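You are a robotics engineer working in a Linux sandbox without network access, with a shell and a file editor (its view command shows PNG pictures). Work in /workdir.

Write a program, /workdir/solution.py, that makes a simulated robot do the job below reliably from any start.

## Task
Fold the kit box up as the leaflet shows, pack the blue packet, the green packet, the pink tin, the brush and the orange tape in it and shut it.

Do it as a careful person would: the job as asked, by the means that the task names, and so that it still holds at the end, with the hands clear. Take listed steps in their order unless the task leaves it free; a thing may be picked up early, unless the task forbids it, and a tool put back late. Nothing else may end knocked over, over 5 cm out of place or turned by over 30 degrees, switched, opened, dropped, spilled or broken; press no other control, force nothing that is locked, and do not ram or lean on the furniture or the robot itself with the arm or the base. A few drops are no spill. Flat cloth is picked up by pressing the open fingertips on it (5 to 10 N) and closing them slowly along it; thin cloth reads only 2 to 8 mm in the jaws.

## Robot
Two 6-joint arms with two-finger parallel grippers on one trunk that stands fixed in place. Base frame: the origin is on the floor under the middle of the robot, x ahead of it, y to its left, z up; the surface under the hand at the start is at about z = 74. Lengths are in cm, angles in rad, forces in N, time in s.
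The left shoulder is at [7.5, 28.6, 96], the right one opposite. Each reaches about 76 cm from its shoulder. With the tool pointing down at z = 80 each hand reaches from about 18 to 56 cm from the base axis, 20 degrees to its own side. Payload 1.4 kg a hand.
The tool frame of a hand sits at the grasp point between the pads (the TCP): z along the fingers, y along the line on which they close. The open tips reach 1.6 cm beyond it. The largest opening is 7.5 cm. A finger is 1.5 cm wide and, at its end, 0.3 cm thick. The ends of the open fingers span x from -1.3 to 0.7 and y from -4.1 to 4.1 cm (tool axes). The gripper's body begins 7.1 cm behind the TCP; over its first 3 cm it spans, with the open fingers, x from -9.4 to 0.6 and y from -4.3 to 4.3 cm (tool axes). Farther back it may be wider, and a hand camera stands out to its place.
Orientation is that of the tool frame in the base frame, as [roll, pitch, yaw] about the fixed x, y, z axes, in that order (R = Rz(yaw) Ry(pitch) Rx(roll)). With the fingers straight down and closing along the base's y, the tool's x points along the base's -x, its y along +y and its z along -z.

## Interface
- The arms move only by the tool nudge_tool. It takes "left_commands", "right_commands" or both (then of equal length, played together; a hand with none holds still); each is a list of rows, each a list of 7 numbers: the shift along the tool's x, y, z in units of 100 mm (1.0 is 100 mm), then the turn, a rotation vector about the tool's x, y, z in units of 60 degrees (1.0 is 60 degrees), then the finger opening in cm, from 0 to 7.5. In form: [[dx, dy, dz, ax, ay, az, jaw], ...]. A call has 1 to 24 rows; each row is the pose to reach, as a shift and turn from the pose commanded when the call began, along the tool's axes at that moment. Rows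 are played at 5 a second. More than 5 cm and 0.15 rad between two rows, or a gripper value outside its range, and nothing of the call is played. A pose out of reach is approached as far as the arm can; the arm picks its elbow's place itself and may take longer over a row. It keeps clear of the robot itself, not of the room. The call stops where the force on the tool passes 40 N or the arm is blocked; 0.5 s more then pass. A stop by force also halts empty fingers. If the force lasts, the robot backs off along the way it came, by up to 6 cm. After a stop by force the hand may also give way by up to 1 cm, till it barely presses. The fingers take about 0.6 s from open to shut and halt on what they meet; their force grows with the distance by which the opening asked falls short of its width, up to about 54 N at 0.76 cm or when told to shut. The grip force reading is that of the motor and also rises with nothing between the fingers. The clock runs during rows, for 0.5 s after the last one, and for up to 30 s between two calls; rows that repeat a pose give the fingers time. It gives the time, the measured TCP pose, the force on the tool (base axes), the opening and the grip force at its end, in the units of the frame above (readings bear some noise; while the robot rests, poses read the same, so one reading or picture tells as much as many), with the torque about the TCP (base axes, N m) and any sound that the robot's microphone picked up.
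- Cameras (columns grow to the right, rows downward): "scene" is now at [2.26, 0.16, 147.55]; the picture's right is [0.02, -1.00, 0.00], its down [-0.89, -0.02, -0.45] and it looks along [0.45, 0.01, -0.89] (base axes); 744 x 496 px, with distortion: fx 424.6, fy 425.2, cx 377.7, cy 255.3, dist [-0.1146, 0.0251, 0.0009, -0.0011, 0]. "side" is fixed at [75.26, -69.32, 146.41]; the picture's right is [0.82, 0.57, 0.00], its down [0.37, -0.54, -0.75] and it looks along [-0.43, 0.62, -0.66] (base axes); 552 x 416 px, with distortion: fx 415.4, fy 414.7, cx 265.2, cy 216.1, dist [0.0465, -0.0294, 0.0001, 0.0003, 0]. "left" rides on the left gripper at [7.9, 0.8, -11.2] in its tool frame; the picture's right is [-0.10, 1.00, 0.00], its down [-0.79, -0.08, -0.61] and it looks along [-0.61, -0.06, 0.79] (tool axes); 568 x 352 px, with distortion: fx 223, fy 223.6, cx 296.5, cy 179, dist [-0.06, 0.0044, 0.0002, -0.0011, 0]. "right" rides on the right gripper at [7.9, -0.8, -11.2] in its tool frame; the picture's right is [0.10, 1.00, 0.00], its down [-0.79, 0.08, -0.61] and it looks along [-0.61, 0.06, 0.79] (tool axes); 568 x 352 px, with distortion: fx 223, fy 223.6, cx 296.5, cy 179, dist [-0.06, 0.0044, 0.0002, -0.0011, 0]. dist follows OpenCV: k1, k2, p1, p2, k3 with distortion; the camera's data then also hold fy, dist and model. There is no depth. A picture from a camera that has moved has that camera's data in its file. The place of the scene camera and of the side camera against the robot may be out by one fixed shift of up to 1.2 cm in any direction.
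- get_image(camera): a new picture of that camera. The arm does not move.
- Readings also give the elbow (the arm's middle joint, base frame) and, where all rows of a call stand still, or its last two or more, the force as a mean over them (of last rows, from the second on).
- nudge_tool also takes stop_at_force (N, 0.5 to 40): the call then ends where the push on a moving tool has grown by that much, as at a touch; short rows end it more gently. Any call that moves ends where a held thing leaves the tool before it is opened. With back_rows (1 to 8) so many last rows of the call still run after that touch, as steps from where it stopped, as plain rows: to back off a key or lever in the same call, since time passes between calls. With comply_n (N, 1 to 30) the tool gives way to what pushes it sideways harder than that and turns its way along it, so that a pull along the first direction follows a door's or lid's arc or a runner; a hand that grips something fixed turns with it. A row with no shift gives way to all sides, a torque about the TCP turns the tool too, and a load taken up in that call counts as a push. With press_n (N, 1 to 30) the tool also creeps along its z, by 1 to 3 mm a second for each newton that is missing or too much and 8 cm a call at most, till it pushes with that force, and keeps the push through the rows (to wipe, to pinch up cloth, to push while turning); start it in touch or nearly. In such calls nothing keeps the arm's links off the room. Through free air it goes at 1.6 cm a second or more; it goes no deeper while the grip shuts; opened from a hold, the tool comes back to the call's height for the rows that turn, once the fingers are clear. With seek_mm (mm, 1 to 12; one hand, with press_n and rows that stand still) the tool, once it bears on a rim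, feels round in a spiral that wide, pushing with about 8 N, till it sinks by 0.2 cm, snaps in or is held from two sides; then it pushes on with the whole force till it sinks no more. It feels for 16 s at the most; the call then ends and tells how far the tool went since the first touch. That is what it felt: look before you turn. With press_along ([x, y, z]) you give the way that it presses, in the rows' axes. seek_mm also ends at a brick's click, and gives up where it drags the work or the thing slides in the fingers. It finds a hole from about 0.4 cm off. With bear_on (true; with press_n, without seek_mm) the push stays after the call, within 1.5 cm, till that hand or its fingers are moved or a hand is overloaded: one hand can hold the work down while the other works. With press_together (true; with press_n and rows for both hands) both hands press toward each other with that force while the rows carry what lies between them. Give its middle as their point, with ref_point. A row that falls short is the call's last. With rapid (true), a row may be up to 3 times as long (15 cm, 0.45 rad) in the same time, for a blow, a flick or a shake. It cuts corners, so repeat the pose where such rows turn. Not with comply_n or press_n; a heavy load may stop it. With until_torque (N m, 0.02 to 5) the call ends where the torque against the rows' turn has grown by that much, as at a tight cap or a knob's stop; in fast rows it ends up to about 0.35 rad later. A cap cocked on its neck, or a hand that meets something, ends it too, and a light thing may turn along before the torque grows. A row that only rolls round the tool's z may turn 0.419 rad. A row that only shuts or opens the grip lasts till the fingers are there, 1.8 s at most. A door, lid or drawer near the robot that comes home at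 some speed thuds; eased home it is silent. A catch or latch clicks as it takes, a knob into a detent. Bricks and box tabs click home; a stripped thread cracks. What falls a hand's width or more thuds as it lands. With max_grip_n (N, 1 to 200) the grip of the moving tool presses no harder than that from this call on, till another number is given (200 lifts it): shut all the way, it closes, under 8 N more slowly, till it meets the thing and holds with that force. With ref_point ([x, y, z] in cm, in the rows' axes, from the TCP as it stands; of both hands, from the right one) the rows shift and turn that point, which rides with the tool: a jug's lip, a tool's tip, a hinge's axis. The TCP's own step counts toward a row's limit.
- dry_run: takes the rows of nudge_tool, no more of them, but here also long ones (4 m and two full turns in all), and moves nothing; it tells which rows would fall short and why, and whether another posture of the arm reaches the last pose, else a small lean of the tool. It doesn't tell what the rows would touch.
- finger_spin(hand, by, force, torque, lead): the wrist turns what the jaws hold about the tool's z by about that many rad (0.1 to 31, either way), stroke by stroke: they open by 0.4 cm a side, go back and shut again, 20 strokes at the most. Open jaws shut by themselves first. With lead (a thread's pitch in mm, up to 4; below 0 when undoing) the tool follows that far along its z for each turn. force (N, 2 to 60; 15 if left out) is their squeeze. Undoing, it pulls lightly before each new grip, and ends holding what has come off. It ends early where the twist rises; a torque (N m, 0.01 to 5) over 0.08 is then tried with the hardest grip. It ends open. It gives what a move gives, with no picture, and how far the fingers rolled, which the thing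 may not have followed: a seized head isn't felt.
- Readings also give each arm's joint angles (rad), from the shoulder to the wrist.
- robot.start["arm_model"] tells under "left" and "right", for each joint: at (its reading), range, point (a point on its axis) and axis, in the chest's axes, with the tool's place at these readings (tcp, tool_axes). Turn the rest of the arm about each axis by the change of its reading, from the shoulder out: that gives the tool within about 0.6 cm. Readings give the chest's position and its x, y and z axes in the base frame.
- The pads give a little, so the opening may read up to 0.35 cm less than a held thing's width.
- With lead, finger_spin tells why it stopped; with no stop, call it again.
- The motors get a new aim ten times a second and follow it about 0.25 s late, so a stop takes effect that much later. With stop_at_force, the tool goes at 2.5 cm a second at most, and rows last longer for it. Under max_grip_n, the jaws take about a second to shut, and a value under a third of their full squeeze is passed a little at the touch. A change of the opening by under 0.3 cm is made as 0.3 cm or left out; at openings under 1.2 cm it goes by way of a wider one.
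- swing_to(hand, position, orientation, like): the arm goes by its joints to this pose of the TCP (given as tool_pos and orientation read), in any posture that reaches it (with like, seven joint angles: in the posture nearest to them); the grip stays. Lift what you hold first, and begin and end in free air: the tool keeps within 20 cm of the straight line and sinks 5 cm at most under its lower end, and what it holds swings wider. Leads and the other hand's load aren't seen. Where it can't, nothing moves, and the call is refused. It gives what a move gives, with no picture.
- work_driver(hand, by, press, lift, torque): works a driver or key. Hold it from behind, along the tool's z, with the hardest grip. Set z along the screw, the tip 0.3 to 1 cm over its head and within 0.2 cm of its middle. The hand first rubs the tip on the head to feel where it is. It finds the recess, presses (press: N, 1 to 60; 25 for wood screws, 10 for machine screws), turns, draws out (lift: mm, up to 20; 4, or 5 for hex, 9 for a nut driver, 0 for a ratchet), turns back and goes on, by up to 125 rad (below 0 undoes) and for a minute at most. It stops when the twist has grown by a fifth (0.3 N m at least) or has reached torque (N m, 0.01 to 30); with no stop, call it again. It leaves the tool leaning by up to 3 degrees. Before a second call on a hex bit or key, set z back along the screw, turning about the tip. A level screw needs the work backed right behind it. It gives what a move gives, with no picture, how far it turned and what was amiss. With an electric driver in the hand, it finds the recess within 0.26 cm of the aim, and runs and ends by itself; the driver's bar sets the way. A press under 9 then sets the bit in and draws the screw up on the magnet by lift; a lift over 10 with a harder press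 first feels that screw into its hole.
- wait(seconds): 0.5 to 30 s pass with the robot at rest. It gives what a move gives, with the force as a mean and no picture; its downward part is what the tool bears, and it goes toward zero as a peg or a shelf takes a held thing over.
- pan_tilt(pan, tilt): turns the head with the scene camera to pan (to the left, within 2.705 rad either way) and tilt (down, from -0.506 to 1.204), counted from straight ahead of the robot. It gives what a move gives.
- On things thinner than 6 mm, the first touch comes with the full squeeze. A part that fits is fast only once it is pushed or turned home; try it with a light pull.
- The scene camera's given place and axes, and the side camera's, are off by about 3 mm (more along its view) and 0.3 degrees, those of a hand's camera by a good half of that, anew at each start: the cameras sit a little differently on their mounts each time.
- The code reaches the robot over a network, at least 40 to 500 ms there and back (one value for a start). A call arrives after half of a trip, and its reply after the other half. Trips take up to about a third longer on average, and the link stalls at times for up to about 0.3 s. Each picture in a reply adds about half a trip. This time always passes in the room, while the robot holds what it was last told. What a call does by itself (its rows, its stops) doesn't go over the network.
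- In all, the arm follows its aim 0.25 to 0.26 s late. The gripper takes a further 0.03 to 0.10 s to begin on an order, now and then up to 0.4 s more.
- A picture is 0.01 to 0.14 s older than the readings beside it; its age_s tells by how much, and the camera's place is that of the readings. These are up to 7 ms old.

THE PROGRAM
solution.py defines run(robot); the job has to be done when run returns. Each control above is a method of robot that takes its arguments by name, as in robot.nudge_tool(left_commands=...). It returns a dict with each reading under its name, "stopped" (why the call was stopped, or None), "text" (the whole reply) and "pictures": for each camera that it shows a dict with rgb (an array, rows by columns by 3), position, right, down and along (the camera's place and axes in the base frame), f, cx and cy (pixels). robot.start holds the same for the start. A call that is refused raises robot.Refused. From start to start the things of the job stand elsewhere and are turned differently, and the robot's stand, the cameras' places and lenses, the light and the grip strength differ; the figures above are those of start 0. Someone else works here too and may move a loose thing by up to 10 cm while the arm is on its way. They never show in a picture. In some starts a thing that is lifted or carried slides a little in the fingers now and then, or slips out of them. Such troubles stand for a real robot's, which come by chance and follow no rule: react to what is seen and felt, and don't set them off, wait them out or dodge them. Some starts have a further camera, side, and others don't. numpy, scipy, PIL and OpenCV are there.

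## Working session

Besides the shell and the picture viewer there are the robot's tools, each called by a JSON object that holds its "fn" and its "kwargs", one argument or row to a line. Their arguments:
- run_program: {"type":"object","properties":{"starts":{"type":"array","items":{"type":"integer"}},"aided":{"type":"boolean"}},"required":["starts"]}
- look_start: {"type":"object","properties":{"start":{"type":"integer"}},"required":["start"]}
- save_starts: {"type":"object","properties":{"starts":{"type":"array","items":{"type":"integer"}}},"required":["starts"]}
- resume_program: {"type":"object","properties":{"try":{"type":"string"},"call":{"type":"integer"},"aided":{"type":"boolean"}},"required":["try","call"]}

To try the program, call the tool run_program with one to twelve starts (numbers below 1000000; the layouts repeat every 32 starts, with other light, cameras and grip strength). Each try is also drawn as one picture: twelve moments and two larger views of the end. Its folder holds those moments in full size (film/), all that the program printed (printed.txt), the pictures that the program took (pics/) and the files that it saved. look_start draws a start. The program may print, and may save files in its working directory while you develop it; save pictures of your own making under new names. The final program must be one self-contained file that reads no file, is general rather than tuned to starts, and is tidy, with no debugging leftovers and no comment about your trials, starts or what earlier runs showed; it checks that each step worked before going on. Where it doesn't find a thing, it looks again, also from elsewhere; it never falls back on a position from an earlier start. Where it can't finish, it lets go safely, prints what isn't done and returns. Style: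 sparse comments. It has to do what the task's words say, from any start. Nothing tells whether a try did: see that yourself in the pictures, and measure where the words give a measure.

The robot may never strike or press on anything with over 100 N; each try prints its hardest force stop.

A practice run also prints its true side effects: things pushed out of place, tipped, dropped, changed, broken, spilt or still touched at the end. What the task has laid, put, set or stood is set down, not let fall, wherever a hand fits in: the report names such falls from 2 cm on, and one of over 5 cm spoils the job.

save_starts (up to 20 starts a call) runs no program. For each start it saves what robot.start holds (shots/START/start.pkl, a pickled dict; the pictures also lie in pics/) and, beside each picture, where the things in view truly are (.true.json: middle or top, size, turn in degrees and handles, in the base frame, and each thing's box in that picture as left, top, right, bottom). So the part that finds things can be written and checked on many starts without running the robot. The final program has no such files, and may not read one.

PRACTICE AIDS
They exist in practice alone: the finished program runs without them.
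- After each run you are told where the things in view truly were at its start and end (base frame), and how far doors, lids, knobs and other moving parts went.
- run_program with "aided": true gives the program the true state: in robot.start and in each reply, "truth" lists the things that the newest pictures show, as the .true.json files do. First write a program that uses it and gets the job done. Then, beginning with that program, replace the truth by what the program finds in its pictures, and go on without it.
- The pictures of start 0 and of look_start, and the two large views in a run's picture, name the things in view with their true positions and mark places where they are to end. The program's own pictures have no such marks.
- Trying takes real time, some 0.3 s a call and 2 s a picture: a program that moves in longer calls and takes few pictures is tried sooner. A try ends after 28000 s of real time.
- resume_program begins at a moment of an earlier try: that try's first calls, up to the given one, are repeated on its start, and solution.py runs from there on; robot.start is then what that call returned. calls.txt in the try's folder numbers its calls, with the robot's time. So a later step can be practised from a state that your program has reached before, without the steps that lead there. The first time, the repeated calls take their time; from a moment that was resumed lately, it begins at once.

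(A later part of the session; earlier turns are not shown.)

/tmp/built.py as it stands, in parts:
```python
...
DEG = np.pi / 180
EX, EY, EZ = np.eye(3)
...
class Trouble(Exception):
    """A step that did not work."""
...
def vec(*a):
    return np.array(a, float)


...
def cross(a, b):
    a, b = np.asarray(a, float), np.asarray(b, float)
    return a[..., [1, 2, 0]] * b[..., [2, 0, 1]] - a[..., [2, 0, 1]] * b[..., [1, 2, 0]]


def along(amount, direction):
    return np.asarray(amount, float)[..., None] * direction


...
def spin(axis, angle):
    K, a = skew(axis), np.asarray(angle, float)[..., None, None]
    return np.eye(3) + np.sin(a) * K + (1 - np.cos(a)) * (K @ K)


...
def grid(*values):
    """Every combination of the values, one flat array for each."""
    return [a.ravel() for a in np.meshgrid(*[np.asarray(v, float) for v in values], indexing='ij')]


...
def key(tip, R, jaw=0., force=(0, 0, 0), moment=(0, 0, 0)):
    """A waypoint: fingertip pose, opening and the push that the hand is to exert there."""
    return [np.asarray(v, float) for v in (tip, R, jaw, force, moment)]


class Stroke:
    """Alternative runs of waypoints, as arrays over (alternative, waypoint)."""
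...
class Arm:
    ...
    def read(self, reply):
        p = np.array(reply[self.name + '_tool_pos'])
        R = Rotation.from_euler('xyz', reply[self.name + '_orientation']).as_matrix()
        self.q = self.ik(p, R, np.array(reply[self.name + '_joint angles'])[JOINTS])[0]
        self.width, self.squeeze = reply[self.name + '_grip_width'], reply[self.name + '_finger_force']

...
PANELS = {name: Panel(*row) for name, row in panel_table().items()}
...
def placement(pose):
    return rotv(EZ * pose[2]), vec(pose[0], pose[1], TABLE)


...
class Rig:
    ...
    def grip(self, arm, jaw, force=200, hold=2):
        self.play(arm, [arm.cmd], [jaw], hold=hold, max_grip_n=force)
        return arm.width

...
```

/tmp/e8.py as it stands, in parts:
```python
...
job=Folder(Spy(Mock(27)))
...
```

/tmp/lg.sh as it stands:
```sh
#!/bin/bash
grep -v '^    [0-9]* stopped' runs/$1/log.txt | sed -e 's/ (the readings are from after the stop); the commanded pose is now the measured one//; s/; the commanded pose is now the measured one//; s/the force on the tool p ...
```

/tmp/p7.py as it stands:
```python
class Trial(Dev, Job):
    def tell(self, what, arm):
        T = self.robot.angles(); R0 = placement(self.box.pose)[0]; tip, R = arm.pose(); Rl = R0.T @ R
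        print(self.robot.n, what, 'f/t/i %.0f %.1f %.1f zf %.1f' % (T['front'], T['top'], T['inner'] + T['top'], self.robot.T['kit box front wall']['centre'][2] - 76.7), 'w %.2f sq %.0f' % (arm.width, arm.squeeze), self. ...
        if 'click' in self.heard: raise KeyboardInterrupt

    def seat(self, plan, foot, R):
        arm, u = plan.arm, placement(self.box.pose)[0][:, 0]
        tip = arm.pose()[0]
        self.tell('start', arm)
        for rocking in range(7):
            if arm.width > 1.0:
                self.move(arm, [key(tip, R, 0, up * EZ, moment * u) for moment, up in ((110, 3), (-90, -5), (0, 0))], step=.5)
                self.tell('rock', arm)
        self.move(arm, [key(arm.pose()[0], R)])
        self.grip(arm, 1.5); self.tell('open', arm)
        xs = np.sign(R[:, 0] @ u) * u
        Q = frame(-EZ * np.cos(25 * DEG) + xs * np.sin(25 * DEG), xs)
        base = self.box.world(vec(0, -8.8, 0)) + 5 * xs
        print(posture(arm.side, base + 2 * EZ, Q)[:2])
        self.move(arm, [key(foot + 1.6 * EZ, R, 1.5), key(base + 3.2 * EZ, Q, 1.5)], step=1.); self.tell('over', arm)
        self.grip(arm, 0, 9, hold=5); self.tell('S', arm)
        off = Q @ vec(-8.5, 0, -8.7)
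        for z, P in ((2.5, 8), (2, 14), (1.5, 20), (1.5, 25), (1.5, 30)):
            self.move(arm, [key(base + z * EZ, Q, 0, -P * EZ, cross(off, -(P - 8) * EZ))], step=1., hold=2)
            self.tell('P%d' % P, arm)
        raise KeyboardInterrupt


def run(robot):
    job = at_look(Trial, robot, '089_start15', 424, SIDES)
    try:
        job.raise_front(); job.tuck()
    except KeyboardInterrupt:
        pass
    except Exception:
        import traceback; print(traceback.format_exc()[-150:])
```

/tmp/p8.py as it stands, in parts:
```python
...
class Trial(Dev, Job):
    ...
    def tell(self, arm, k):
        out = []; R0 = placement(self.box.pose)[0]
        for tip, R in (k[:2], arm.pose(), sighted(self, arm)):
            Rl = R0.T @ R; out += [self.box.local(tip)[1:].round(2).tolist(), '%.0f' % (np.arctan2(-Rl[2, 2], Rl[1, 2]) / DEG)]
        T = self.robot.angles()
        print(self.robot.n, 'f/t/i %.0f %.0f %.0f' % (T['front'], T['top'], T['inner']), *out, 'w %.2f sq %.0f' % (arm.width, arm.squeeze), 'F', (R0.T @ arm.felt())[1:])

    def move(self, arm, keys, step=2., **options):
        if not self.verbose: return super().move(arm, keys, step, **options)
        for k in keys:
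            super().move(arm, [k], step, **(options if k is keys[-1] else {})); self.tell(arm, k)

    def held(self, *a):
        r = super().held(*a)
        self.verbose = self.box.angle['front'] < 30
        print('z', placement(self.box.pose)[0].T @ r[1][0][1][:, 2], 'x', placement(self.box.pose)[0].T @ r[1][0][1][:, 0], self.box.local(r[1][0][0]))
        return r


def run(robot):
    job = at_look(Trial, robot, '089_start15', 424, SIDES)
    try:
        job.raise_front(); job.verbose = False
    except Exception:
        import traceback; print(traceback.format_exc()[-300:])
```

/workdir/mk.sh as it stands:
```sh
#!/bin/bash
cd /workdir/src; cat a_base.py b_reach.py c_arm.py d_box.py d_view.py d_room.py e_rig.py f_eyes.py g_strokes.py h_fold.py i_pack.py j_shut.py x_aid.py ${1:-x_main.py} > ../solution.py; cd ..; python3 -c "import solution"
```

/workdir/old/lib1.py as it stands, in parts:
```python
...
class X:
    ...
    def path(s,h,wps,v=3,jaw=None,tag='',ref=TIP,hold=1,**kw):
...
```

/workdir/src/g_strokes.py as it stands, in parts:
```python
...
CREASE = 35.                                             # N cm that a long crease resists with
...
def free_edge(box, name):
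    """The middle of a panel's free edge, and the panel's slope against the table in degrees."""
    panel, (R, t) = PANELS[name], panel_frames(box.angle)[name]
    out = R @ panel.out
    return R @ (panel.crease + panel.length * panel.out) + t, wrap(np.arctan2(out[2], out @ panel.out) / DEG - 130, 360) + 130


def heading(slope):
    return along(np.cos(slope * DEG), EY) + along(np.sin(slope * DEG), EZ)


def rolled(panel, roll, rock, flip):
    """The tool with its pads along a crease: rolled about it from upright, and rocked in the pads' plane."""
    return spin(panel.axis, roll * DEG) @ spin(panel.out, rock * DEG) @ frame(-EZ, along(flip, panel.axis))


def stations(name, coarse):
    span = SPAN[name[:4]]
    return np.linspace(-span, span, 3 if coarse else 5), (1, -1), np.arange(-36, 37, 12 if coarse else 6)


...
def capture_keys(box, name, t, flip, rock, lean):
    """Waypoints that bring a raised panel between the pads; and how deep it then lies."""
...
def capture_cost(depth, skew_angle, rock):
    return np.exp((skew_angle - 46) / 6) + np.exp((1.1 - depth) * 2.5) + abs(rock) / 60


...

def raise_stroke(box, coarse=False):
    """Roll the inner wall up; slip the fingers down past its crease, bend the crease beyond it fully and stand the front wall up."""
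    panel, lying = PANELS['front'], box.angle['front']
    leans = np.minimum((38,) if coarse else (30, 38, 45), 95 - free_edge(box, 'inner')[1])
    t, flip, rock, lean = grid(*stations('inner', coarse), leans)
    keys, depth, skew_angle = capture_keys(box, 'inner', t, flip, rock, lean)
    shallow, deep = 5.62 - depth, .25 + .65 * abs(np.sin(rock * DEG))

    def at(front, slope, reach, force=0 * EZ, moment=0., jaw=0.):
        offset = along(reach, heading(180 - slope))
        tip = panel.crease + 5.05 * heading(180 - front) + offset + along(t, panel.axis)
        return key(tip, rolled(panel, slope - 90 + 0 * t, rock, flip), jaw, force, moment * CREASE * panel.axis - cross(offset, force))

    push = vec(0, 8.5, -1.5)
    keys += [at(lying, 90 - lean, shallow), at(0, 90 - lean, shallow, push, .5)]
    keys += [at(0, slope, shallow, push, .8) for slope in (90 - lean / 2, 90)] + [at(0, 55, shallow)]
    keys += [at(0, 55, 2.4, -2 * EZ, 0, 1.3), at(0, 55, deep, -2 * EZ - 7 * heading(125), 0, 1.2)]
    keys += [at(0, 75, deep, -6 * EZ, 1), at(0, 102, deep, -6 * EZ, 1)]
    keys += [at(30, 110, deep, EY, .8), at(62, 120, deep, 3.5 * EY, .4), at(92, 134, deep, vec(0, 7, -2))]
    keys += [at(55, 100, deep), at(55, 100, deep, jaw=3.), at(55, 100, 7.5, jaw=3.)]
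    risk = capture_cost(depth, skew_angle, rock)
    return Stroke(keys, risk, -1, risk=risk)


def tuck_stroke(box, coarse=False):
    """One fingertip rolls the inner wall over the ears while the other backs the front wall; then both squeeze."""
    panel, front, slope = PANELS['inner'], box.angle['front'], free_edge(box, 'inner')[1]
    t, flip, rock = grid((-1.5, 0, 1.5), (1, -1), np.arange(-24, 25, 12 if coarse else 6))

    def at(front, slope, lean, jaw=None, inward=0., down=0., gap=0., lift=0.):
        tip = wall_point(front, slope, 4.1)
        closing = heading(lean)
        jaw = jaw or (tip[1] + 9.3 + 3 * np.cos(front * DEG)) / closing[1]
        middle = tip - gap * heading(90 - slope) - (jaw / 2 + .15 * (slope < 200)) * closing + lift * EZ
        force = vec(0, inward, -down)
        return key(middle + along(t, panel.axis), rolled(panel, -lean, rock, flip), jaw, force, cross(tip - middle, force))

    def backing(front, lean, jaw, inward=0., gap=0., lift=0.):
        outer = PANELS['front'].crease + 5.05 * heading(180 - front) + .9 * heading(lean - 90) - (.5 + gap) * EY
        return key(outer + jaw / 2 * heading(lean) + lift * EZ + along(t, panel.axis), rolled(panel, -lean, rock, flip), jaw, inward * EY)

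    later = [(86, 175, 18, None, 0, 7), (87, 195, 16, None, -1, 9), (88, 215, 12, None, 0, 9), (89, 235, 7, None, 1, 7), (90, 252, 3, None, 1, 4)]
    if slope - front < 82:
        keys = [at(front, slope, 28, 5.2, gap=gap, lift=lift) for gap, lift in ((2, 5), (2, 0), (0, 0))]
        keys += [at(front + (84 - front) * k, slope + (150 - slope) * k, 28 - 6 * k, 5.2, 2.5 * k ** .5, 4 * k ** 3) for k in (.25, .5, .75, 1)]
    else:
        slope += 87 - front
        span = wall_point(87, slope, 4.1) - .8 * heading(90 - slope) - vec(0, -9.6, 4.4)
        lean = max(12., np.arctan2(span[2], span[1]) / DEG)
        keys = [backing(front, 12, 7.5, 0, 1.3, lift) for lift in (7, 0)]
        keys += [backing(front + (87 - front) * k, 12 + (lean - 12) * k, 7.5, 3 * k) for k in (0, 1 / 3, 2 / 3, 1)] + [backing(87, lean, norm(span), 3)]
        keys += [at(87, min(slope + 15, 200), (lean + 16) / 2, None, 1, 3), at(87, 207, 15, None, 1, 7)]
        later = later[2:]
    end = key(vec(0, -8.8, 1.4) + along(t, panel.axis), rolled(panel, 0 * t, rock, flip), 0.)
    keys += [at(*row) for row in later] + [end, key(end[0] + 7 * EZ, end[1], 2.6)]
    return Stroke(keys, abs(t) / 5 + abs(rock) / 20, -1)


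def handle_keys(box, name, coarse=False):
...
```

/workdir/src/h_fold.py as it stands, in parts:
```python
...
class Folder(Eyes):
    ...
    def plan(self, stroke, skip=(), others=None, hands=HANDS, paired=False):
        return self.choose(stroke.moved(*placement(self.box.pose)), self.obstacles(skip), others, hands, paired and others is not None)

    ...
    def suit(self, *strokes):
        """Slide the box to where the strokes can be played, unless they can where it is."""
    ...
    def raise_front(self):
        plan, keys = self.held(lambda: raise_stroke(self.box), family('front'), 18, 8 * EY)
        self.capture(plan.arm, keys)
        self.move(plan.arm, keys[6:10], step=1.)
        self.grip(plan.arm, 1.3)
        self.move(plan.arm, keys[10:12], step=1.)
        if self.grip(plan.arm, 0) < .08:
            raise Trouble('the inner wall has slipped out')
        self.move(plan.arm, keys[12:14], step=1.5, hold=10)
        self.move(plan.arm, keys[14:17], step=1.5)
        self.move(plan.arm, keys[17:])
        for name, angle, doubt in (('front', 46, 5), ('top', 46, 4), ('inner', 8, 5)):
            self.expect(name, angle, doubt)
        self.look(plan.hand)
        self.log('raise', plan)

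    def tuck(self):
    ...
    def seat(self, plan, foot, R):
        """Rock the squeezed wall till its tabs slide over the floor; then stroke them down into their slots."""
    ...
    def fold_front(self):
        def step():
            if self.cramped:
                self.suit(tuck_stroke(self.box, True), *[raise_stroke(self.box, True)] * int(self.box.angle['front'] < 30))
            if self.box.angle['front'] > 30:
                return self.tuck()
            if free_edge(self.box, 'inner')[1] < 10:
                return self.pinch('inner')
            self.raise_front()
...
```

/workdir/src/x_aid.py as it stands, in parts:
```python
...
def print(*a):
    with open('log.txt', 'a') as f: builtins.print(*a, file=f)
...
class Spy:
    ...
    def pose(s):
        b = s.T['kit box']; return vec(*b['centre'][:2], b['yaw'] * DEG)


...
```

{"fn": "resume_program", "kwargs": {
  "try": "089_start15",
  "call": 424,
  "aided": true
}}

```text
start 15: the program ran to its end; ended at 902 s after 55 calls; force stops 0; side effects: wj kit lid is still touched; picture: runs/102_start15/film.png
truly, at the start (base frame, cm): kit box middle [42.2, -1.2, 74.1], turned -21.0 degrees; blue packet middle [33.6, -26.2, 74.9], turned 51.0 degrees; kit box inside top [42.3, -1.1, 74.3], turned -21.0 degrees; green packet middle [45.7, -33.4, 74.9], turned 141.0 degrees; pink tin middle [54.9, -23.4, 74.8], turned -99.0 degrees; brush middle [40.7, 37.8, 74.9], turned -4.0 degrees; orange tape middle [50.8, 57.0, 74.9], turned 40.0 degrees; kit box left front ear middle [26.1, -7.5, 74.1], turned to -0.0 degrees (shut 90.0, open 0.0); kit box wall top middle [36.9, -14.8, 74.1], turned to -0.0 degrees (shut 90.0, open 0.0); kit box front wall middle [37.9, -12.2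, 74.1], turned to -0.0 degrees (shut 90.0, open 0.0); kit box inner wall middle [35.8, -17.5, 74.1], turned to -0.0 degrees (shut 90.0, open 0.0); kit box left side middle [30.4, 3.4, 74.1], turned to 0.0 degrees (shut 90.0, open 0.0); kit box left back ear middle [34.7, 14.3, 74.1], turned to 0.0 degrees (shut 90.0, open 0.0); kit box right front ear middle [49.7, -16.8, 74.1], turned to -0.0 degrees (shut 90.0, open 0.0); kit box left lid wing middle [39.9, 24.7, 74.1], turned to 0.0 degrees (shut 90.0, open 0.0); kit box right side middle [54.1, -5.9, 74.1], turned to 0.0 degrees (shut 90.0, open 0.0)
truly, at the end (base frame, cm): kit box middle [45.3, 2.1, 74.2], turned -3.0 degrees; blue packet middle [33.6, -26.2, 74.9], turned 51.0 degrees; kit box inside top [45.3, 2.2, 74.3], turned -3.0 degrees; green packet middle [45.7, -33.4, 74.9], turned 141.0 degrees; pink tin middle [54.9, -23.4, 74.8], turned -99.0 degrees; brush middle [30.2, 43.0, 74.9], turned 24.0 degrees; orange tape middle [50.8, 57.0, 74.9], turned 40.0 degrees; kit box inner wall middle [44.7, -10.4, 81.0], turned to 9.8 degrees (shut 90.0, open 0.0); kit box lid middle [46.4, 25.0, 74.1], turned to 0.1 degrees (shut 90.0, open 0.0); kit box back wall middle [45.9, 13.8, 74.1], turned to -0.1 degrees (shut 90.0, open 0.0); kit box right back ear middle [53.3, 10.9, 77.0], turned to 82.3 degrees (shut 90.0, open 0.0); kit box right lid wing middle [58.1, 24.7, 74.2], turned to 0.3 degrees (shut 90.0, open 0.0); kit box wall top middle [44.7, -10.7, 78.1], turned to 41.7 degrees (shut 90.0, open 0.0); kit box left front ear middle [37.5, -6.5, 76.9], turned to 88.2 degrees (shut 90.0, open 0.0); kit box front wall middle [44.8, -8.9, 76.0], turned to 45.3 degrees (shut 90.0, open 0.0); kit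 box left back ear middle [38.3, 11.3, 76.9], turned to 88.4 degrees (shut 90.0, open 0.0)
truly, parts that move: kit box left front ear turns from 90 (shut) to 0 (open) degrees: -0 at the start, -0 to 97.1 on the way, 88.2 at the end; kit box wall top turns from 90 (shut) to 0 (open) degrees: -0 at the start, -0 to 76.9 on the way, 41.7 at the end; kit box front wall turns from 90 (shut) to 0 (open) degrees: -0 at the start, -0.1 to 90.7 on the way, 45.3 at the end; kit box inner wall turns from 90 (shut) to 0 (open) degrees: -0 at the start, -0 to 32.3 on the way, 9.8 at the end; kit box left side turns from 90 (shut) to 0 (open) degrees: 0 at the start, 0 to 86.6 on the way, 86.4 at the end; kit box left back ear turns from 90 (shut) to 0 (open) degrees: 0 at the start, 0 to 88.5 on the way, 88.4 at the end; kit box right front ear turns from 90 (shut) to 0 (open) degrees: -0 at the start, -0 to 84 on the way, 84 at the end; kit box left lid wing turns from 90 (shut) to 0 (open) degrees: 0 at the start, 0 to 0.2 on the way, 0.2 at the end
```

```bash
cd /workdir; /tmp/lg.sh 102_start15 | head -40
```

```text
z [0.5 0.6 -0.6] x [-0.9 0.4 -0.4] [-2.4 -21.1 5.3]
436 f/t/i 0 10 12 [-21.11, 5.25] 45 [-21.05, 5.06] 45 [-21.23, 5.4] 44 w 3.39 sq 0 F [-0.3 0.1]
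438 f/t/i 0 10 12 [-17.93, 2.07] 45 [-17.98, 1.94] 45 [-18.51, 2.45] 46 w 3.39 sq 0 F [-0.1 0.3]
440 f/t/i 0 10 12 [-17.93, 2.07] 45 [-17.99, 1.97] 45 [-18.53, 2.48] 46 w 3.39 sq 0 F [-0.2 0.3]
442 f/t/i -0 11 12 [-16.63, 2.07] 45 [-16.88, 1.9] 45 [-17.33, 2.33] 46 w 3.39 sq 0 F [1.1 -0.9]
444 f/t/i 1 14 14 [-17.27, 1.44] 45 [-17.18, 1.37] 45 [-17.45, 1.6] 44 w 1.60 sq 0 F [-0.8 0.5]
447 f/t/i 3 19 21 [-16.76, 2.91] 45 [-16.56, 3.05] 45 [-16.98, 2.67] 43 w 0.20 sq 50 F [-0.7 -0.2]
449 f/t/i 5 19 21 [-16.76, 2.71] 45 [-16.5, 2.79] 44 [-16.87, 2.81] 44 w 0.22 sq 50 F [6.6 -0.7]
451 f/t/i 7 33 29 [-15.59, 3.5] 68 [-15.46, 3.5] 68 [-15.73, 3.86] 68 w 0.22 sq 50 F [7.8 -1 ]
453 f/t/i 6 53 32 [-14.2, 3.77] 90 [-14.19, 3.88] 90 [-14.5, 4.14] 90 w 0.22 sq 50 F [8.6 -2.6]
455 f/t/i 4 31 19 [-16.28, 3.12] 55 [-15.98, 3.28] 54 [-16.43, 3.18] 53 w 0.20 sq 50 F [-0.8 -0.1]
458 f/t/i 0 25 15 [-15.58, 2.12] 55 [-16.03, 1.24] 57 [-16.42, 1.39] 57 w 1.32 sq 0 F [-0.2 0 ]
460 f/t/i -0 24 18 [-14.53, 0.62] 55 [-15.3, 0.76] 56 [-15.92, 1.02] 57 w 1.23 sq 1 F [10.3 -16.9]
463 f/t/i -0 48 27 [-14.35, 0.71] 75 [-14.3, 0.67] 75 [-14.58, 0.87] 75 w 0.39 sq 8 F [-1.2 -7.3]
465 f/t/i -0 72 31 [-14.08, 0.71] 102 [-14.09, 0.97] 102 [-14.3, 0.9] 102 w 0.42 sq 9 F [-1.5 -6.1]
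467 f/t/i 8 74 26 [-13.33, 3.22] 110 [-13.72, 2.82] 110 [-14.17, 1.68] 108 w 0.39 sq 7 F [0.8 2.9]
469 f/t/i 18 77 24 [-11.23, 5.11] 120 [-12.92, 5.16] 123 [-13.44, 3.42] 119 w 0.36 sq 6 F [5.9 0.1]
471 f/t/i 91 39 6 [-8.57, 5.61] 134 [-7.93, 6.18] 133 [-8.55, 5.89] 133 w 0.22 sq 50 F [5.3 -4.6]
473 f/t/i 49 44 9 [-11.95, 4.85] 100 [-12.06, 4.79] 101 [-12.38, 4.98] 101 w 0.22 sq 50 F [-0.2 -1.9]
475 f/t/i 45 42 10 [-11.95, 4.85] 100 [-12.09, 4.71] 100 [-12.39, 4.88] 100 w 3.02 sq 0 F [0.1 1.2]
477 f/t/i 45 42 10 [-10.74, 11.67] 100 [-10.96, 11.66] 100 [-11.22, 11.68] 100 w 3.02 sq 0 F [0.3 1.9]
479 902s raise r m0.6 | [46 3 -2.] [0.6 0.5 0.6] fro 41/45 top 54/42 inn 60/52 s+ 85~86 fe+ 86~84 be+ 82/82 s- 87~86 fe- 88/88 be- 88/88
```

```bash
cd /workdir; python3 - <<'EOF'
import sys; sys.path.append('/tmp'); from sub import *
s = open(G).read(); a = s.index('def raise_stroke'); b = s.index('def tuck_stroke')
open(G, 'w').write(s[:a] + '''def raise_stroke(box, coarse=False):
    """Roll the inner wall up, pushing it toward the box so that the crease beyond it bends; then stand the front wall up."""
    panel, lying = PANELS['front'], box.angle['front']
    leans = np.minimum((38,) if coarse else (30, 38, 45), 95 - free_edge(box, 'inner')[1])
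    t, flip, rock, lean = grid(*stations('inner', coarse), leans)
    keys, depth, skew_angle = capture_keys(box, 'inner', t, flip, rock, lean)

    def at(front, slope, force=0 * EZ, moment=0., jaw=0., reach=5.62 - depth):
        offset = along(reach, heading(180 - slope))
        tip = panel.crease + 5.05 * heading(180 - front) + offset + along(t, panel.axis)
        return key(tip, rolled(panel, slope - 90 + 0 * t, rock, flip), jaw, force, moment * CREASE * panel.axis - cross(offset, force))

    push = vec(0, 8.5, -2.5)
    keys += [at(lying, 90 - lean), at(0, 90 - lean, push, .5)] + [at(0, slope, push, .8) for slope in (90 - lean / 2, 90, 107, 124)]
    keys += [at(30, 124, EY, .8), at(62, 126, 3.5 * EY, .4), at(92, 134, vec(0, 7, -2))]
    keys += [at(55, 105), at(55, 105, jaw=3.), at(55, 105, jaw=3., reach=7.5)]
    risk = capture_cost(depth, skew_angle, rock)
    return Stroke(keys, risk, -1, risk=risk)


''' + s[b:])
sub(H, """        self.move(plan.arm, keys[6:10], step=1.)
        self.grip(plan.arm, 1.3)
        self.move(plan.arm, keys[10:12], step=1.)
        if self.grip(plan.arm, 0) < .08:
            raise Trouble('the inner wall has slipped out')
        self.move(plan.arm, keys[12:14], step=1.5, hold=10)
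        self.move(plan.arm, keys[14:17], step=1.5)
        self.move(plan.arm, keys[17:])
        for name, angle, doubt in (('front', 46, 5), ('top', 46, 4), ('inner', 8, 5)):
""", """        self.move(plan.arm, keys[6:11], step=1., hold=15)
        self.move(plan.arm, keys[11:14], step=1.5)
        self.move(plan.arm, keys[14:])
        for name, angle, doubt in (('front', 46, 5), ('top', 43, 4), ('inner', 13, 5)):
""")
sub(G, """    end = key(vec(0, -8.8, 1.4) + along(t, panel.axis), rolled(panel, 0 * t, rock, flip), 0.)
    keys += [at(*row) for row in later] + [end, key(end[0] + 7 * EZ, end[1], 2.6)]
""", """    keys += [at(*row) for row in later]
    keys += [key(vec(0, -8.8, up) + along(t, panel.axis), rolled(panel, -lean + 0 * t, rock, flip), jaw, vec(0, inward, -down))
             for up, lean, jaw, inward, down in ((1.4, 0, 0, 0, 0), (3.2, 8, 1.5, 4, 0), (1.4, 8, 0, 6, 17), (.4, -6, 0, 0, 0), (8.4, 0, 2.7, 0, 0))]
""")
sub(H, """            if self.cramped:
                self.suit(tuck_stroke(self.box, True), *[raise_stroke(self.box, True)] * int(self.box.angle['front'] < 30))
""", """            self.suit(tuck_stroke(self.box, True), *[raise_stroke(self.box, True)] * int(self.box.angle['front'] < 30))
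""")
s=open('/tmp/p7.py').read()
a=s.index("        self.move(arm, [key(arm.pose()[0], R)])\n"); b=s.index("        raise KeyboardInterrupt\n\n\ndef run")
s=s[:a]+'''        v = placement(self.box.pose)[0][:, 1]
        foot = foot + (arm.pose()[0] - foot) @ v * v
        for X, up, fv, P in ((1.5, 0, 0, 0), (1.5, .8, 0, 0), (1.5, .8, 3, 2), (1.7, .8, 3, 2), (1.7, .8, 0, 0), (1.5, .8, 3, 8), (1.7, .8, 3, 8), (1.7, 0, 0, 0)):
            self.move(arm, [key(foot + up * EZ, R, 0, fv * v - P * EZ)], step=1.); self.tell('shut', arm)
            self.grip(arm, X); self.tell('X%.1f up%.1f v%d P%d' % (X, up, fv, P), arm)
            self.move(arm, [key(foot + 1.8 * EZ, spin(u, 8 * DEG) @ R, X, 4 * v)], step=1.); self.tell('  up', arm)
            self.move(arm, [key(foot + .8 * EZ, R, X)], step=1.)
            self.grip(arm, 0, hold=4)
'''+s[b:]
s=s.replace("job.raise_front(); job.tuck()","job.fold_front()").replace("        self.tell('start', arm)\n","").replace(", 'z', Rl[:, 2].round(2).tolist()","")
open('/tmp/p7.py','w').write(s)
EOF
./mk.sh /tmp/p7.py
```

```text
(no output)
```

{"fn": "resume_program", "kwargs": {
  "try": "089_start15",
  "call": 424,
  "aided": true
}}

```text
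start 15: the program ran to its end; ended at 964 s after 72 calls; force stops 0; side effects: wj kit lid is still touched; picture: runs/103_start15/film.png
truly, at the start (base frame, cm): kit box middle [42.2, -1.2, 74.1], turned -21.0 degrees; blue packet middle [33.6, -26.2, 74.9], turned 51.0 degrees; kit box inside top [42.3, -1.1, 74.3], turned -21.0 degrees; green packet middle [45.7, -33.4, 74.9], turned 141.0 degrees; pink tin middle [54.9, -23.4, 74.8], turned -99.0 degrees; brush middle [40.7, 37.8, 74.9], turned -4.0 degrees; orange tape middle [50.8, 57.0, 74.9], turned 40.0 degrees; kit box left front ear middle [26.1, -7.5, 74.1], turned to -0.0 degrees (shut 90.0, open 0.0); kit box wall top middle [36.9, -14.8, 74.1], turned to -0.0 degrees (shut 90.0, open 0.0); kit box front wall middle [37.9, -12.2, 74.1], turned to -0.0 degrees (shut 90.0, open 0.0); kit box inner wall middle [35.8, -17.5, 74.1], turned to -0.0 degrees (shut 90.0, open 0.0); kit box left side middle [30.4, 3.4, 74.1], turned to 0.0 degrees (shut 90.0, open 0.0); kit box left back ear middle [34.7, 14.3, 74.1], turned to 0.0 degrees (shut 90.0, open 0.0); kit box right front ear middle [49.7, -16.8, 74.1], turned to -0.0 degrees (shut 90.0, open 0.0); kit box left lid wing middle [39.9, 24.7, 74.1], turned to 0.0 degrees (shut 90.0, open 0.0); kit box right side middle [54.1, -5.9, 74.1], turned to 0.0 degrees (shut 90.0, open 0.0)
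truly, at the end (base frame, cm): kit box middle [45.2, 2.0, 74.2], turned -3.0 degrees; blue packet middle [33.6, -26.2, 74.9], turned 51.0 degrees; kit box inside top [45.2, 2.2, 74.3], turned -3.0 degrees; green packet middle [45.7, -33.4, 74.9], turned 141.0 degrees; pink tin middle [54.9, -23.4, 74.8], turned -99.0 degrees; brush middle [30.2, 43.0, 74.9], turned 24.0 degrees; kit box lid middle [46.3, 24.9, 74.1], turned to 0.0 degrees (shut 90.0, open 0.0); kit box front wall middle [44.6, -9.2, 75.6], turned to 35.4 degrees (shut 90.0, open 0.0); kit box wall top middle [44.5, -11.5, 77.4], turned to 21.0 degrees (shut 90.0, open 0.0); kit box inner wall middle [44.5, -10.8, 80.1], turned to 51.9 degrees (shut 90.0, open 0.0); kit box left front ear middle [36.8, -6.5, 77.3], turned to 88.1 degrees (shut 90.0, open 0.0); kit box right front ear middle [52.7, -7.5, 77.3], turned to 83.9 degrees (shut 90.0, open 0.0); kit box back wall middle [45.8, 13.8, 74.1], turned to -0.0 degrees (shut 90.0, open 0.0); kit box lid flap middle [46.9, 35.7, 74.1], turned to 0.1 degrees (shut 90.0, open 0.0); kit box left lid wing middle [34.7, 25.9, 74.2], turned to 0.2 degrees (shut 90.0, open 0.0); kit box right lid wing middle [58.0, 24.7, 74.2], turned to 0.2 degrees (shut 90.0, open 0.0)
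truly, parts that move: kit box left front ear turns from 90 (shut) to 0 (open) degrees: -0 at the start, -0 to 104.8 on the way, 88.1 at the end; kit box wall top turns from 90 (shut) to 0 (open) degrees: -0 at the start, -0 to 100.2 on the way, 21 at the end; kit box front wall turns from 90 (shut) to 0 (open) degrees: -0 at the start, -0 to 90.8 on the way, 35.4 at the end; kit box inner wall turns from 90 (shut) to 0 (open) degrees: -0 at the start, -0 to 112.1 on the way, 51.9 at the end; kit box left side turns from 90 (shut) to 0 (open) degrees: 0 at the start, 0 to 86.6 on the way, 86.6 at the end; kit box left back ear turns from 90 (shut) to 0 (open) degrees: 0 at the start, 0 to 88.5 on the way, 88.4 at the end; kit box right front ear turns from 90 (shut) to 0 (open) degrees: -0 at the start, -0 to 107.1 on the way, 83.9 at the end; kit box left lid wing turns from 90 (shut) to 0 (open) degrees: 0 at the start, 0 to 0.2 on the way, 0.2 at the end
```

```bash
cd /workdir; /tmp/lg.sh 103_start15 | head -40
```

```text
444 877s raise r m0.3 | [46 3 -3.] [0.5 0.6 0.3] fro 43/45 top 48/44 inn 56/54 s+ 85~86 fe+ 85/84 be+ 82~82 s- 88~87 fe- 88/88 be- 88~88
454 tuck 0.01 [-0.6 -8.8 5.3] 2.3 50.2 f79 t11.3 s118.7
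455 rock f/t/i 87 9.0 117.7 zf 0.0 w 1.04 sq 50 [-0.6 -8.8 5.8] F [0.3 0.2 -3.4]
456 rock f/t/i 32 45.1 128.0 zf -1.2 w 0.00 sq 39 [0.2 -8.8 5.6] F [-0.9 0.4 -1.5]
457 shut f/t/i 35 71.9 181.5 zf -1.1 w 0.00 sq 39 [0.1 -8.6 1.2] F [-0.1 -0.3 -1.1]
458 X1.5 up0.0 v0 P0 f/t/i 34 71.7 183.8 zf -1.1 w 1.48 sq 0 [0.2 -8.1 1.2] F [-0.1 -1.1 -0.6]
459 up f/t/i 36 32.1 96.0 zf -1.1 w 1.51 sq 0 [0.4 -6.1 3.8] F [-0.3 -0.2 0.5]
462 shut f/t/i 34 27.7 88.3 zf -1.1 w 0.00 sq 39 [-0.3 -8.7 2.1] F [0.3 -0.2 1.1]
463 X1.5 up0.8 v0 P0 f/t/i 30 26.0 84.8 zf -1.3 w 1.51 sq 0 [-0.3 -8.7 2.1] F [0.3 -0.2 1.3]
464 up f/t/i 36 26.0 84.7 zf -1.1 w 1.51 sq 0 [0.5 -6.1 3.8] F [-0.2 0 -0.4]
467 shut f/t/i 36 25.2 82.4 zf -1.1 w 0.00 sq 38 [0.2 -6.7 2.1] F [-0.2 -0.2 0.2]
468 X1.5 up0.8 v3 P2 f/t/i 36 25.2 82.4 zf -1.1 w 1.51 sq 0 [0.2 -6.7 1.9] F [-0.1 -0.4 0.2]
469 up f/t/i 36 25.2 82.4 zf -1.1 w 1.51 sq 0 [0.5 -6.2 3.9] F [-0.3 -0.2 0.4]
472 shut f/t/i 36 24.3 80.3 zf -1.1 w 0.00 sq 39 [0.1 -6.8 1.9] F [-0 -0.1 0.2]
473 X1.7 up0.8 v3 P2 f/t/i 36 24.3 80.3 zf -1.1 w 1.71 sq 0 [0.1 -6.8 1.9] F [-0 -0.3 0.9]
474 up f/t/i 36 24.3 80.3 zf -1.1 w 1.71 sq 0 [0.6 -6.1 3.9] F [-0.2 0.2 -1.2]
477 shut f/t/i 36 23.4 78.3 zf -1.1 w 0.00 sq 38 [-0.3 -8.8 2.1] F [0.3 -0 1.4]
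478 X1.7 up0.8 v0 P0 f/t/i 33 21.8 74.9 zf -1.2 w 1.71 sq 0 [-0.3 -8.8 2.1] F [0.3 -0.1 1.7]
479 up f/t/i 35 21.7 74.8 zf -1.1 w 1.71 sq 0 [0.3 -6.2 3.8] F [-0.3 -0.5 1.5]
482 shut f/t/i 35 21.7 74.6 zf -1.1 w 0.00 sq 39 [-0.4 -8.1 0.7] F [-0.4 1.2 -3.8]
483 X1.5 up0.8 v3 P8 f/t/i 35 21.7 74.6 zf -1.1 w 1.51 sq 1 [-0.3 -7.6 0.7] F [-0.4 0.5 -3.8]
484 up f/t/i 35 21.4 73.9 zf -1.1 w 1.51 sq 0 [0.7 -6.2 4 ] F [-0.5 -0 -0.2]
487 shut f/t/i 35 21.4 73.9 zf -1.1 w 0.00 sq 38 [-0.1 -7.5 0.7] F [-0.6 0.4 -4 ]
488 X1.7 up0.8 v3 P8 f/t/i 35 21.4 73.9 zf -1.1 w 1.71 sq 0 [-0 -6.9 0.8] F [-0.5 -0.5 -3.4]
489 up f/t/i 35 21.3 73.7 zf -1.1 w 1.71 sq 0 [0.7 -6.2 4.1] F [-0.5 0.1 -0.6]
492 shut f/t/i 35 21.3 73.7 zf -1.1 w 0.00 sq 39 [-0.1 -8.9 1.1] F [0.1 0.2 -0.1]
493 X1.7 up0.0 v0 P0 f/t/i 33 21.3 73.7 zf -1.1 w 1.68 sq 0 [0 -8.3 0.9] F [-0.1 -0.7 1.5]
494 up f/t/i 35 21.0 73.0 zf -1.1 w 1.71 sq 0 [0.6 -6.2 3.8] F [-0.3 0 -0.6]
```

```bash
cd /workdir; python3 - <<'EOF'
s=open('/tmp/p8.py').read()
s=s.replace("self.verbose = self.box.angle['front'] < 30","self.verbose = self.box.angle['front'] > 30").replace("job.raise_front(); job.verbose = False","job.raise_front(); job.tuck()")
s=s.replace("        print('z', placement","        0 and print('z', placement").replace("def held(self, *a):","def seat(self, *a):\n        raise Trouble('end')\n\n    def held(self, *a):").replace("[-300:]","[-60:]")
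s=s.replace("(T['front'], T['top'], T['inner']), *out","(T['front'], T['top'], T['inner']), 'e %.0f %.0f' % (T['front ear+'], T['front ear-']), *out")
open('/tmp/p9.py','w').write(s)
EOF
./mk.sh /tmp/p9.py
```

```text
(no output)
```

{"fn": "resume_program", "kwargs": {
  "try": "089_start15",
  "call": 424,
  "aided": true
}}

```text
start 15: the program ran to its end; ended at 906 s after 51 calls; force stops 0; side effects: wj kit front is still touched; wj kit roll is still touched; wj kit inner is still touched; wj kit lid is still touched; picture: runs/104_start15/film.png
truly, at the start (base frame, cm): kit box middle [42.2, -1.2, 74.1], turned -21.0 degrees; blue packet middle [33.6, -26.2, 74.9], turned 51.0 degrees; kit box inside top [42.3, -1.1, 74.3], turned -21.0 degrees; green packet middle [45.7, -33.4, 74.9], turned 141.0 degrees; pink tin middle [54.9, -23.4, 74.8], turned -99.0 degrees; brush middle [40.7, 37.8, 74.9], turned -4.0 degrees; orange tape middle [50.8, 57.0, 74.9], turned 40.0 degrees; kit box left front ear middle [26.1, -7.5, 74.1], turned to -0.0 degrees (shut 90.0, open 0.0); kit box wall top middle [36.9, -14.8, 74.1], turned to -0.0 degrees (shut 90.0, open 0.0); kit box front wall middle [37.9, -12.2, 74.1], turned to -0.0 degrees (shut 90.0, open 0.0); kit box inner wall middle [35.8, -17.5, 74.1], turned to -0.0 degrees (shut 90.0, open 0.0); kit box left side middle [30.4, 3.4, 74.1], turned to 0.0 degrees (shut 90.0, open 0.0); kit box left back ear middle [34.7, 14.3, 74.1], turned to 0.0 degrees (shut 90.0, open 0.0); kit box right front ear middle [49.7, -16.8, 74.1], turned to -0.0 degrees (shut 90.0, open 0.0); kit box left lid wing middle [39.9, 24.7, 74.1], turned to 0.0 degrees (shut 90.0, open 0.0); kit box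 right side middle [54.1, -5.9, 74.1], turned to 0.0 degrees (shut 90.0, open 0.0)
truly, at the end (base frame, cm): kit box middle [45.2, 2.1, 74.1], turned -3.0 degrees; blue packet middle [33.6, -26.2, 74.9], turned 51.0 degrees; kit box inside top [45.2, 2.3, 74.3], turned -3.0 degrees; green packet middle [45.7, -33.4, 74.9], turned 141.0 degrees; pink tin middle [54.9, -23.4, 74.8], turned -99.0 degrees; brush middle [30.2, 43.0, 74.9], turned 24.0 degrees; kit box wall top middle [44.8, -7.6, 79.6], turned to 7.3 degrees (shut 90.0, open 0.0); kit box lid middle [46.3, 25.0, 74.1], turned to 0.0 degrees (shut 90.0, open 0.0); kit box inner wall middle [44.9, -5.3, 78.8], turned to 115.2 degrees (shut 90.0, open 0.0); kit box front wall middle [44.8, -7.3, 76.7], turned to 84.2 degrees (shut 90.0, open 0.0); kit box left front ear middle [37.6, -5.9, 76.6], turned to 100.1 degrees (shut 90.0, open 0.0); kit box right front ear middle [52.1, -7.1, 76.8], turned to 89.0 degrees (shut 90.0, open 0.0); kit box back wall middle [45.8, 13.8, 74.1], turned to -0.0 degrees (shut 90.0, open 0.0); kit box left lid wing middle [34.7, 25.9, 74.2], turned to 0.2 degrees (shut 90.0, open 0.0); kit box lid flap middle [46.8, 35.7, 74.1], turned to 0.1 degrees (shut 90.0, open 0.0); kit box right lid wing middle [58.0, 24.8, 74.2], turned to 0.2 degrees (shut 90.0, open 0.0)
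truly, parts that move: kit box left front ear turns from 90 (shut) to 0 (open) degrees: -0 at the start, -0 to 100.2 on the way, 100.1 at the end; kit box wall top turns from 90 (shut) to 0 (open) degrees: -0 at the start, -0 to 100.7 on the way, 7.3 at the end; kit box front wall turns from 90 (shut) to 0 (open) degrees: -0 at the start, -0 to 90.8 on the way, 84.2 at the end; kit box inner wall turns from 90 (shut) to 0 (open) degrees: -0 at the start, -0 to 115.2 on the way, 115.2 at the end; kit box left side turns from 90 (shut) to 0 (open) degrees: 0 at the start, 0 to 86.6 on the way, 86.6 at the end; kit box left back ear turns from 90 (shut) to 0 (open) degrees: 0 at the start, 0 to 88.5 on the way, 88.4 at the end; kit box right front ear turns from 90 (shut) to 0 (open) degrees: -0 at the start, -0 to 99.1 on the way, 89 at the end; kit box left lid wing turns from 90 (shut) to 0 (open) degrees: 0 at the start, 0 to 0.2 on the way, 0.2 at the end
```

```bash
cd /workdir; /tmp/lg.sh 104_start15 | head -40
```

```text
444 877s raise r m0.3 | [46 3 -3.] [0.6 0.6 0.3] fro 44/45 top 46/44 inn 55/54 s+ 85~86 fe+ 86/84 be+ 82~82 s- 88~87 fe- 87/88 be- 88~88
449 f/t/i 45 44 9 e 84 88 [-16.92, 12.36] 62 [-17.04, 12.32] 62 [-16.72, 12.1] 61 w 5.21 sq 0 F [0.6 -1.1]
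451 f/t/i 45 44 9 e 84 88 [-16.92, 7.36] 62 [-17.17, 7.07] 62 [-16.43, 6.77] 61 w 5.21 sq 0 F [0.7 -0.7]
453 f/t/i 45 44 9 e 84 88 [-14.95, 7.01] 62 [-14.98, 6.76] 62 [-14.49, 6.59] 62 w 5.21 sq 0 F [-0.3 0.9]
455 f/t/i 50 54 12 e 84 88 [-13.31, 7.5] 64 [-12.88, 7.4] 63 [-12.23, 6.96] 62 w 5.21 sq 0 F [0.2 0.4]
457 f/t/i 59 59 14 e 84 88 [-11.63, 7.64] 65 [-11.04, 7.54] 64 [-11.14, 7.6] 64 w 5.21 sq 0 F [0.2 0.5]
459 f/t/i 64 66 15 e 85 88 [-9.98, 7.45] 66 [-9.73, 7.08] 66 [-9.87, 7.08] 66 w 5.21 sq 0 F [0.7 0 ]
461 f/t/i 61 67 15 e 85 88 [-10.23, 7.45] 66 [-10.05, 7.01] 66 [-10.15, 7.06] 66 w 5.21 sq 0 F [1 -0.5]
463 f/t/i 67 78 18 e 86 88 [-8.68, 6.95] 68 [-8.6, 6.03] 69 [-8.75, 5.94] 68 w 5.21 sq 0 F [0.8 -1.6]
465 f/t/i 66 82 22 e 86 88 [-7.64, 5.44] 72 [-8.68, 5.66] 74 [-8.84, 5.62] 74 w 4.90 sq 0 F [1.4 -10 ]
467 f/t/i 65 82 23 e 87 88 [-7.56, 4.02] 74 [-8.65, 5.56] 75 [-8.85, 5.58] 75 w 4.90 sq 0 F [1.5 -16.8]
469 f/t/i 65 86 25 e 88 88 [-7.59, 2.86] 78 [-8.95, 5.3] 80 [-9.16, 5.41] 80 w 4.31 sq 4 F [3.1 -20.4]
471 f/t/i 67 79 35 e 92 92 [-7.98, 1.94] 83 [-9.1, 5.22] 83 [-9.35, 5.41] 83 w 3.53 sq 12 F [4 -23.5]
473 f/t/i 73 67 50 e 99 100 [-8.43, 1.4] 87 [-9.04, 5.22] 87 [-9.26, 5.5] 87 w 2.66 sq 20 F [3 -20.1]
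475 f/t/i 84 8 115 e 89 100 [-9.05, 1.4] 90 [-8.76, 5.33] 87 [-8.98, 5.55] 87 w 1.60 sq 50 F [0.7 -16.3]
475 tuck -0.25 [-0.4 -8.8 5.3] 1.6 49.8 f84 t7.5 s122.5
6, in seat
 raise Trouble('end')
<run_path>.Trouble: end
```

```bash
cd /workdir; python3 - <<'EOF'
import sys; sys.path.append('/tmp'); from sub import *
sub(G, "later = [(86, 175, 18, None, 0, 7), (87, 195, 16, None, -1, 9), (88, 215, 12, None, 0, 9), (89, 235, 7, None, 1, 7), (90, 252, 3, None, 1, 4)]",
 "later = [(70, 168, 28, None, 3, 3), (87, 185, 19, None, 5, 6), (88, 215, 12, None, 3, 9), (89, 235, 7, None, 2, 7), (90, 252, 3, None, 1, 4)]")
sub(G, "keys = [at(front, slope, 28, 5.2, gap=gap, lift=lift) for", "keys = [at(front, slope, 29, 6.2, gap=gap, lift=lift) for")
sub(G, "keys += [at(front + (84 - front) * k, slope + (150 - slope) * k, 28 - 6 * k, 5.2, 2.5 * k ** .5, 4 * k ** 3) for k in (.25, .5, .75, 1)]",
 "keys += [at(front + (66 - front) * k, slope + (163 - slope) * k, 29, 6.2, 1.8 * k ** .5, 3.5 * k ** 3) for k in (.25, .5, .75, 1)]")
EOF
./mk.sh /tmp/p9.py
```

```text
(no output)
```

{"fn": "resume_program", "kwargs": {
  "try": "089_start15",
  "call": 424,
  "aided": true
}}

```text
start 15: the program ran to its end; ended at 905 s after 49 calls; force stops 0; side effects: wj kit front is still touched; wj kit inner is still touched; wj kit lid is still touched; wj kit does not stay where it was left; picture: runs/105_start15/film.png
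truly, at the start (base frame, cm): kit box middle [42.2, -1.2, 74.1], turned -21.0 degrees; blue packet middle [33.6, -26.2, 74.9], turned 51.0 degrees; kit box inside top [42.3, -1.1, 74.3], turned -21.0 degrees; green packet middle [45.7, -33.4, 74.9], turned 141.0 degrees; pink tin middle [54.9, -23.4, 74.8], turned -99.0 degrees; brush middle [40.7, 37.8, 74.9], turned -4.0 degrees; orange tape middle [50.8, 57.0, 74.9], turned 40.0 degrees; kit box left front ear middle [26.1, -7.5, 74.1], turned to -0.0 degrees (shut 90.0, open 0.0); kit box wall top middle [36.9, -14.8, 74.1], turned to -0.0 degrees (shut 90.0, open 0.0); kit box front wall middle [37.9, -12.2, 74.1], turned to -0.0 degrees (shut 90.0, open 0.0); kit box inner wall middle [35.8, -17.5, 74.1], turned to -0.0 degrees (shut 90.0, open 0.0); kit box left side middle [30.4, 3.4, 74.1], turned to 0.0 degrees (shut 90.0, open 0.0); kit box left back ear middle [34.7, 14.3, 74.1], turned to 0.0 degrees (shut 90.0, open 0.0); kit box right front ear middle [49.7, -16.8, 74.1], turned to -0.0 degrees (shut 90.0, open 0.0); kit box left lid wing middle [39.9, 24.7, 74.1], turned to 0.0 degrees (shut 90.0, open 0.0); kit box right side middle [54.1, -5.9, 74.1], turned to 0.0 degrees (shut 90.0, open 0.0)
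truly, at the end (base frame, cm): kit box middle [45.2, 2.0, 74.5], turned -3.0 degrees; blue packet middle [33.6, -26.2, 74.9], turned 51.0 degrees; kit box inside top [45.2, 2.2, 74.6], turned -3.0 degrees; green packet middle [45.7, -33.4, 74.9], turned 141.0 degrees; pink tin middle [54.9, -23.4, 74.8], turned -99.0 degrees; brush middle [30.2, 43.0, 74.9], turned 24.0 degrees; kit box inner wall middle [44.8, -5.8, 77.5], turned to 80.9 degrees (shut 90.0, open 0.0); kit box front wall middle [44.7, -7.1, 77.3], turned to 88.7 degrees (shut 90.0, open 0.0); kit box lid middle [46.3, 24.9, 74.1], turned to 0.0 degrees (shut 90.0, open 0.0); kit box wall top middle [44.7, -6.7, 79.9], turned to 84.4 degrees (shut 90.0, open 0.0); kit box left front ear middle [37.5, -6.4, 77.3], turned to 89.6 degrees (shut 90.0, open 0.0); kit box right front ear middle [51.9, -7.1, 77.3], turned to 89.5 degrees (shut 90.0, open 0.0); kit box back wall middle [45.8, 13.7, 74.1], turned to 1.9 degrees (shut 90.0, open 0.0); kit box lid flap middle [46.9, 35.6, 74.1], turned to 0.1 degrees (shut 90.0, open 0.0); kit box left lid wing middle [34.6, 25.8, 74.2], turned to 0.3 degrees (shut 90.0, open 0.0); kit box right lid wing middle [58.0, 24.7, 74.2], turned to 0.2 degrees (shut 90.0, open 0.0)
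truly, parts that move: kit box left front ear turns from 90 (shut) to 0 (open) degrees: -0 at the start, -0 to 107 on the way, 89.6 at the end; kit box wall top turns from 90 (shut) to 0 (open) degrees: -0 at the start, -0 to 99.5 on the way, 84.4 at the end; kit box front wall turns from 90 (shut) to 0 (open) degrees: -0 at the start, -0 to 90.9 on the way, 88.7 at the end; kit box inner wall turns from 90 (shut) to 0 (open) degrees: -0 at the start, -0 to 80.9 on the way, 80.9 at the end; kit box left side turns from 90 (shut) to 0 (open) degrees: 0 at the start, 0 to 86.6 on the way, 86.6 at the end; kit box left back ear turns from 90 (shut) to 0 (open) degrees: 0 at the start, 0 to 88.5 on the way, 88.4 at the end; kit box right front ear turns from 90 (shut) to 0 (open) degrees: -0 at the start, -0 to 110 on the way, 89.5 at the end; kit box left lid wing turns from 90 (shut) to 0 (open) degrees: 0 at the start, 0 to 0.3 on the way, 0.3 at the end
```

```bash
cd /workdir; /tmp/lg.sh 105_start15 | head -40
```

```text
444 877s raise r m0.3 | [46 3 -3.] [0.5 0.6 0.3] fro 44/45 top 48/44 inn 56/54 s+ 85~86 fe+ 85/84 be+ 82~82 s- 88~87 fe- 87/88 be- 88~88
449 f/t/i 45 44 10 e 84 88 [-17.37, 12.03] 61 [-17.36, 12.05] 61 [-16.9, 11.76] 60 w 6.22 sq 0 F [0.2 -0.7]
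451 f/t/i 45 44 10 e 84 88 [-17.37, 7.03] 61 [-17.51, 6.78] 61 [-16.58, 6.43] 60 w 6.22 sq 0 F [0.3 -0.3]
453 f/t/i 45 44 10 e 84 88 [-15.4, 6.68] 61 [-15.39, 6.48] 61 [-14.8, 6.26] 61 w 6.22 sq 0 F [-0.4 0.7]
455 f/t/i 50 54 12 e 84 88 [-13.82, 6.78] 61 [-13.65, 6.63] 61 [-13.8, 6.75] 60 w 6.22 sq 0 F [0.3 0.6]
457 f/t/i 57 61 14 e 84 88 [-12.32, 6.53] 61 [-11.99, 6.37] 60 [-12.12, 6.39] 60 w 6.22 sq 0 F [0.2 0.2]
459 f/t/i 61 71 16 e 85 88 [-10.98, 5.97] 61 [-10.82, 5.69] 61 [-10.73, 5.53] 60 w 6.22 sq 0 F [0.7 -1.3]
461 f/t/i 66 81 19 e 90 88 [-9.88, 5.17] 61 [-9.77, 4.84] 61 [-9.82, 4.79] 61 w 6.22 sq 0 F [0.5 -2.4]
463 f/t/i 70 82 21 e 94 91 [-8.57, 5.43] 62 [-8.6, 5.05] 62 [-8.81, 5.06] 62 w 4.31 sq 2 F [2.1 -2.1]
465 f/t/i 90 78 20 e 110 107 [-7.28, 4.62] 71 [-6.76, 4.46] 71 [-6.92, 4.47] 71 w 4.93 sq 2 F [2.6 -3.8]
467 f/t/i 90 98 35 e 92 92 [-7.34, 2.86] 78 [-7.01, 2.03] 78 [-7.19, 2.07] 78 w 4.23 sq 0 F [0.4 -5.2]
469 f/t/i 90 98 50 e 91 91 [-7.73, 1.94] 83 [-7.5, 1.64] 83 [-7.64, 1.88] 83 w 3.16 sq 2 F [0.5 -5.5]
471 f/t/i 90 98 60 e 90 90 [-8.17, 1.4] 87 [-7.76, 1.46] 85 [-7.93, 1.69] 86 w 2.49 sq 16 F [-0.3 -4.3]
473 f/t/i 89 84 81 e 90 90 [-8.8, 1.4] 90 [-8.03, 2.0] 88 [-8.26, 1.73] 86 w 1.90 sq 45 F [-1.3 -3.7]
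473 tuck 0.0 [-0.1 -8 2 ] 1.9 45.3 f89 t84.5 s165.2
6, in seat
 raise Trouble('end')
<run_path>.Trouble: end
```

```bash
cd /workdir; python3 - <<'EOF'
import sys; sys.path.append('/tmp'); from sub import *
sub(G, "(70, 168, 28, None, 3, 3), (87, 185, 19, None, 5, 6), (88, 215, 12, None, 3, 9), (89, 235, 7, None, 2, 7)", "(71, 158, 31, None, 3, 2), (87, 175, 23, None, 5, 4), (88, 215, 12, None, 3, 8), (89, 235, 7, None, 2, 7)")
sub(G, "keys = [at(front, slope, 29, 6.2, gap", "keys = [at(front, slope, 30, 6.2, gap")
sub(G, "slope + (163 - slope) * k, 29, 6.2, 1.8 * k ** .5, 3.5 * k ** 3)", "slope + (155 - slope) * k, 31, 6.2, 1.8 * k ** .5, 3 * k ** 3)")
EOF
./mk.sh /tmp/p7.py
```

```text
(no output)
```

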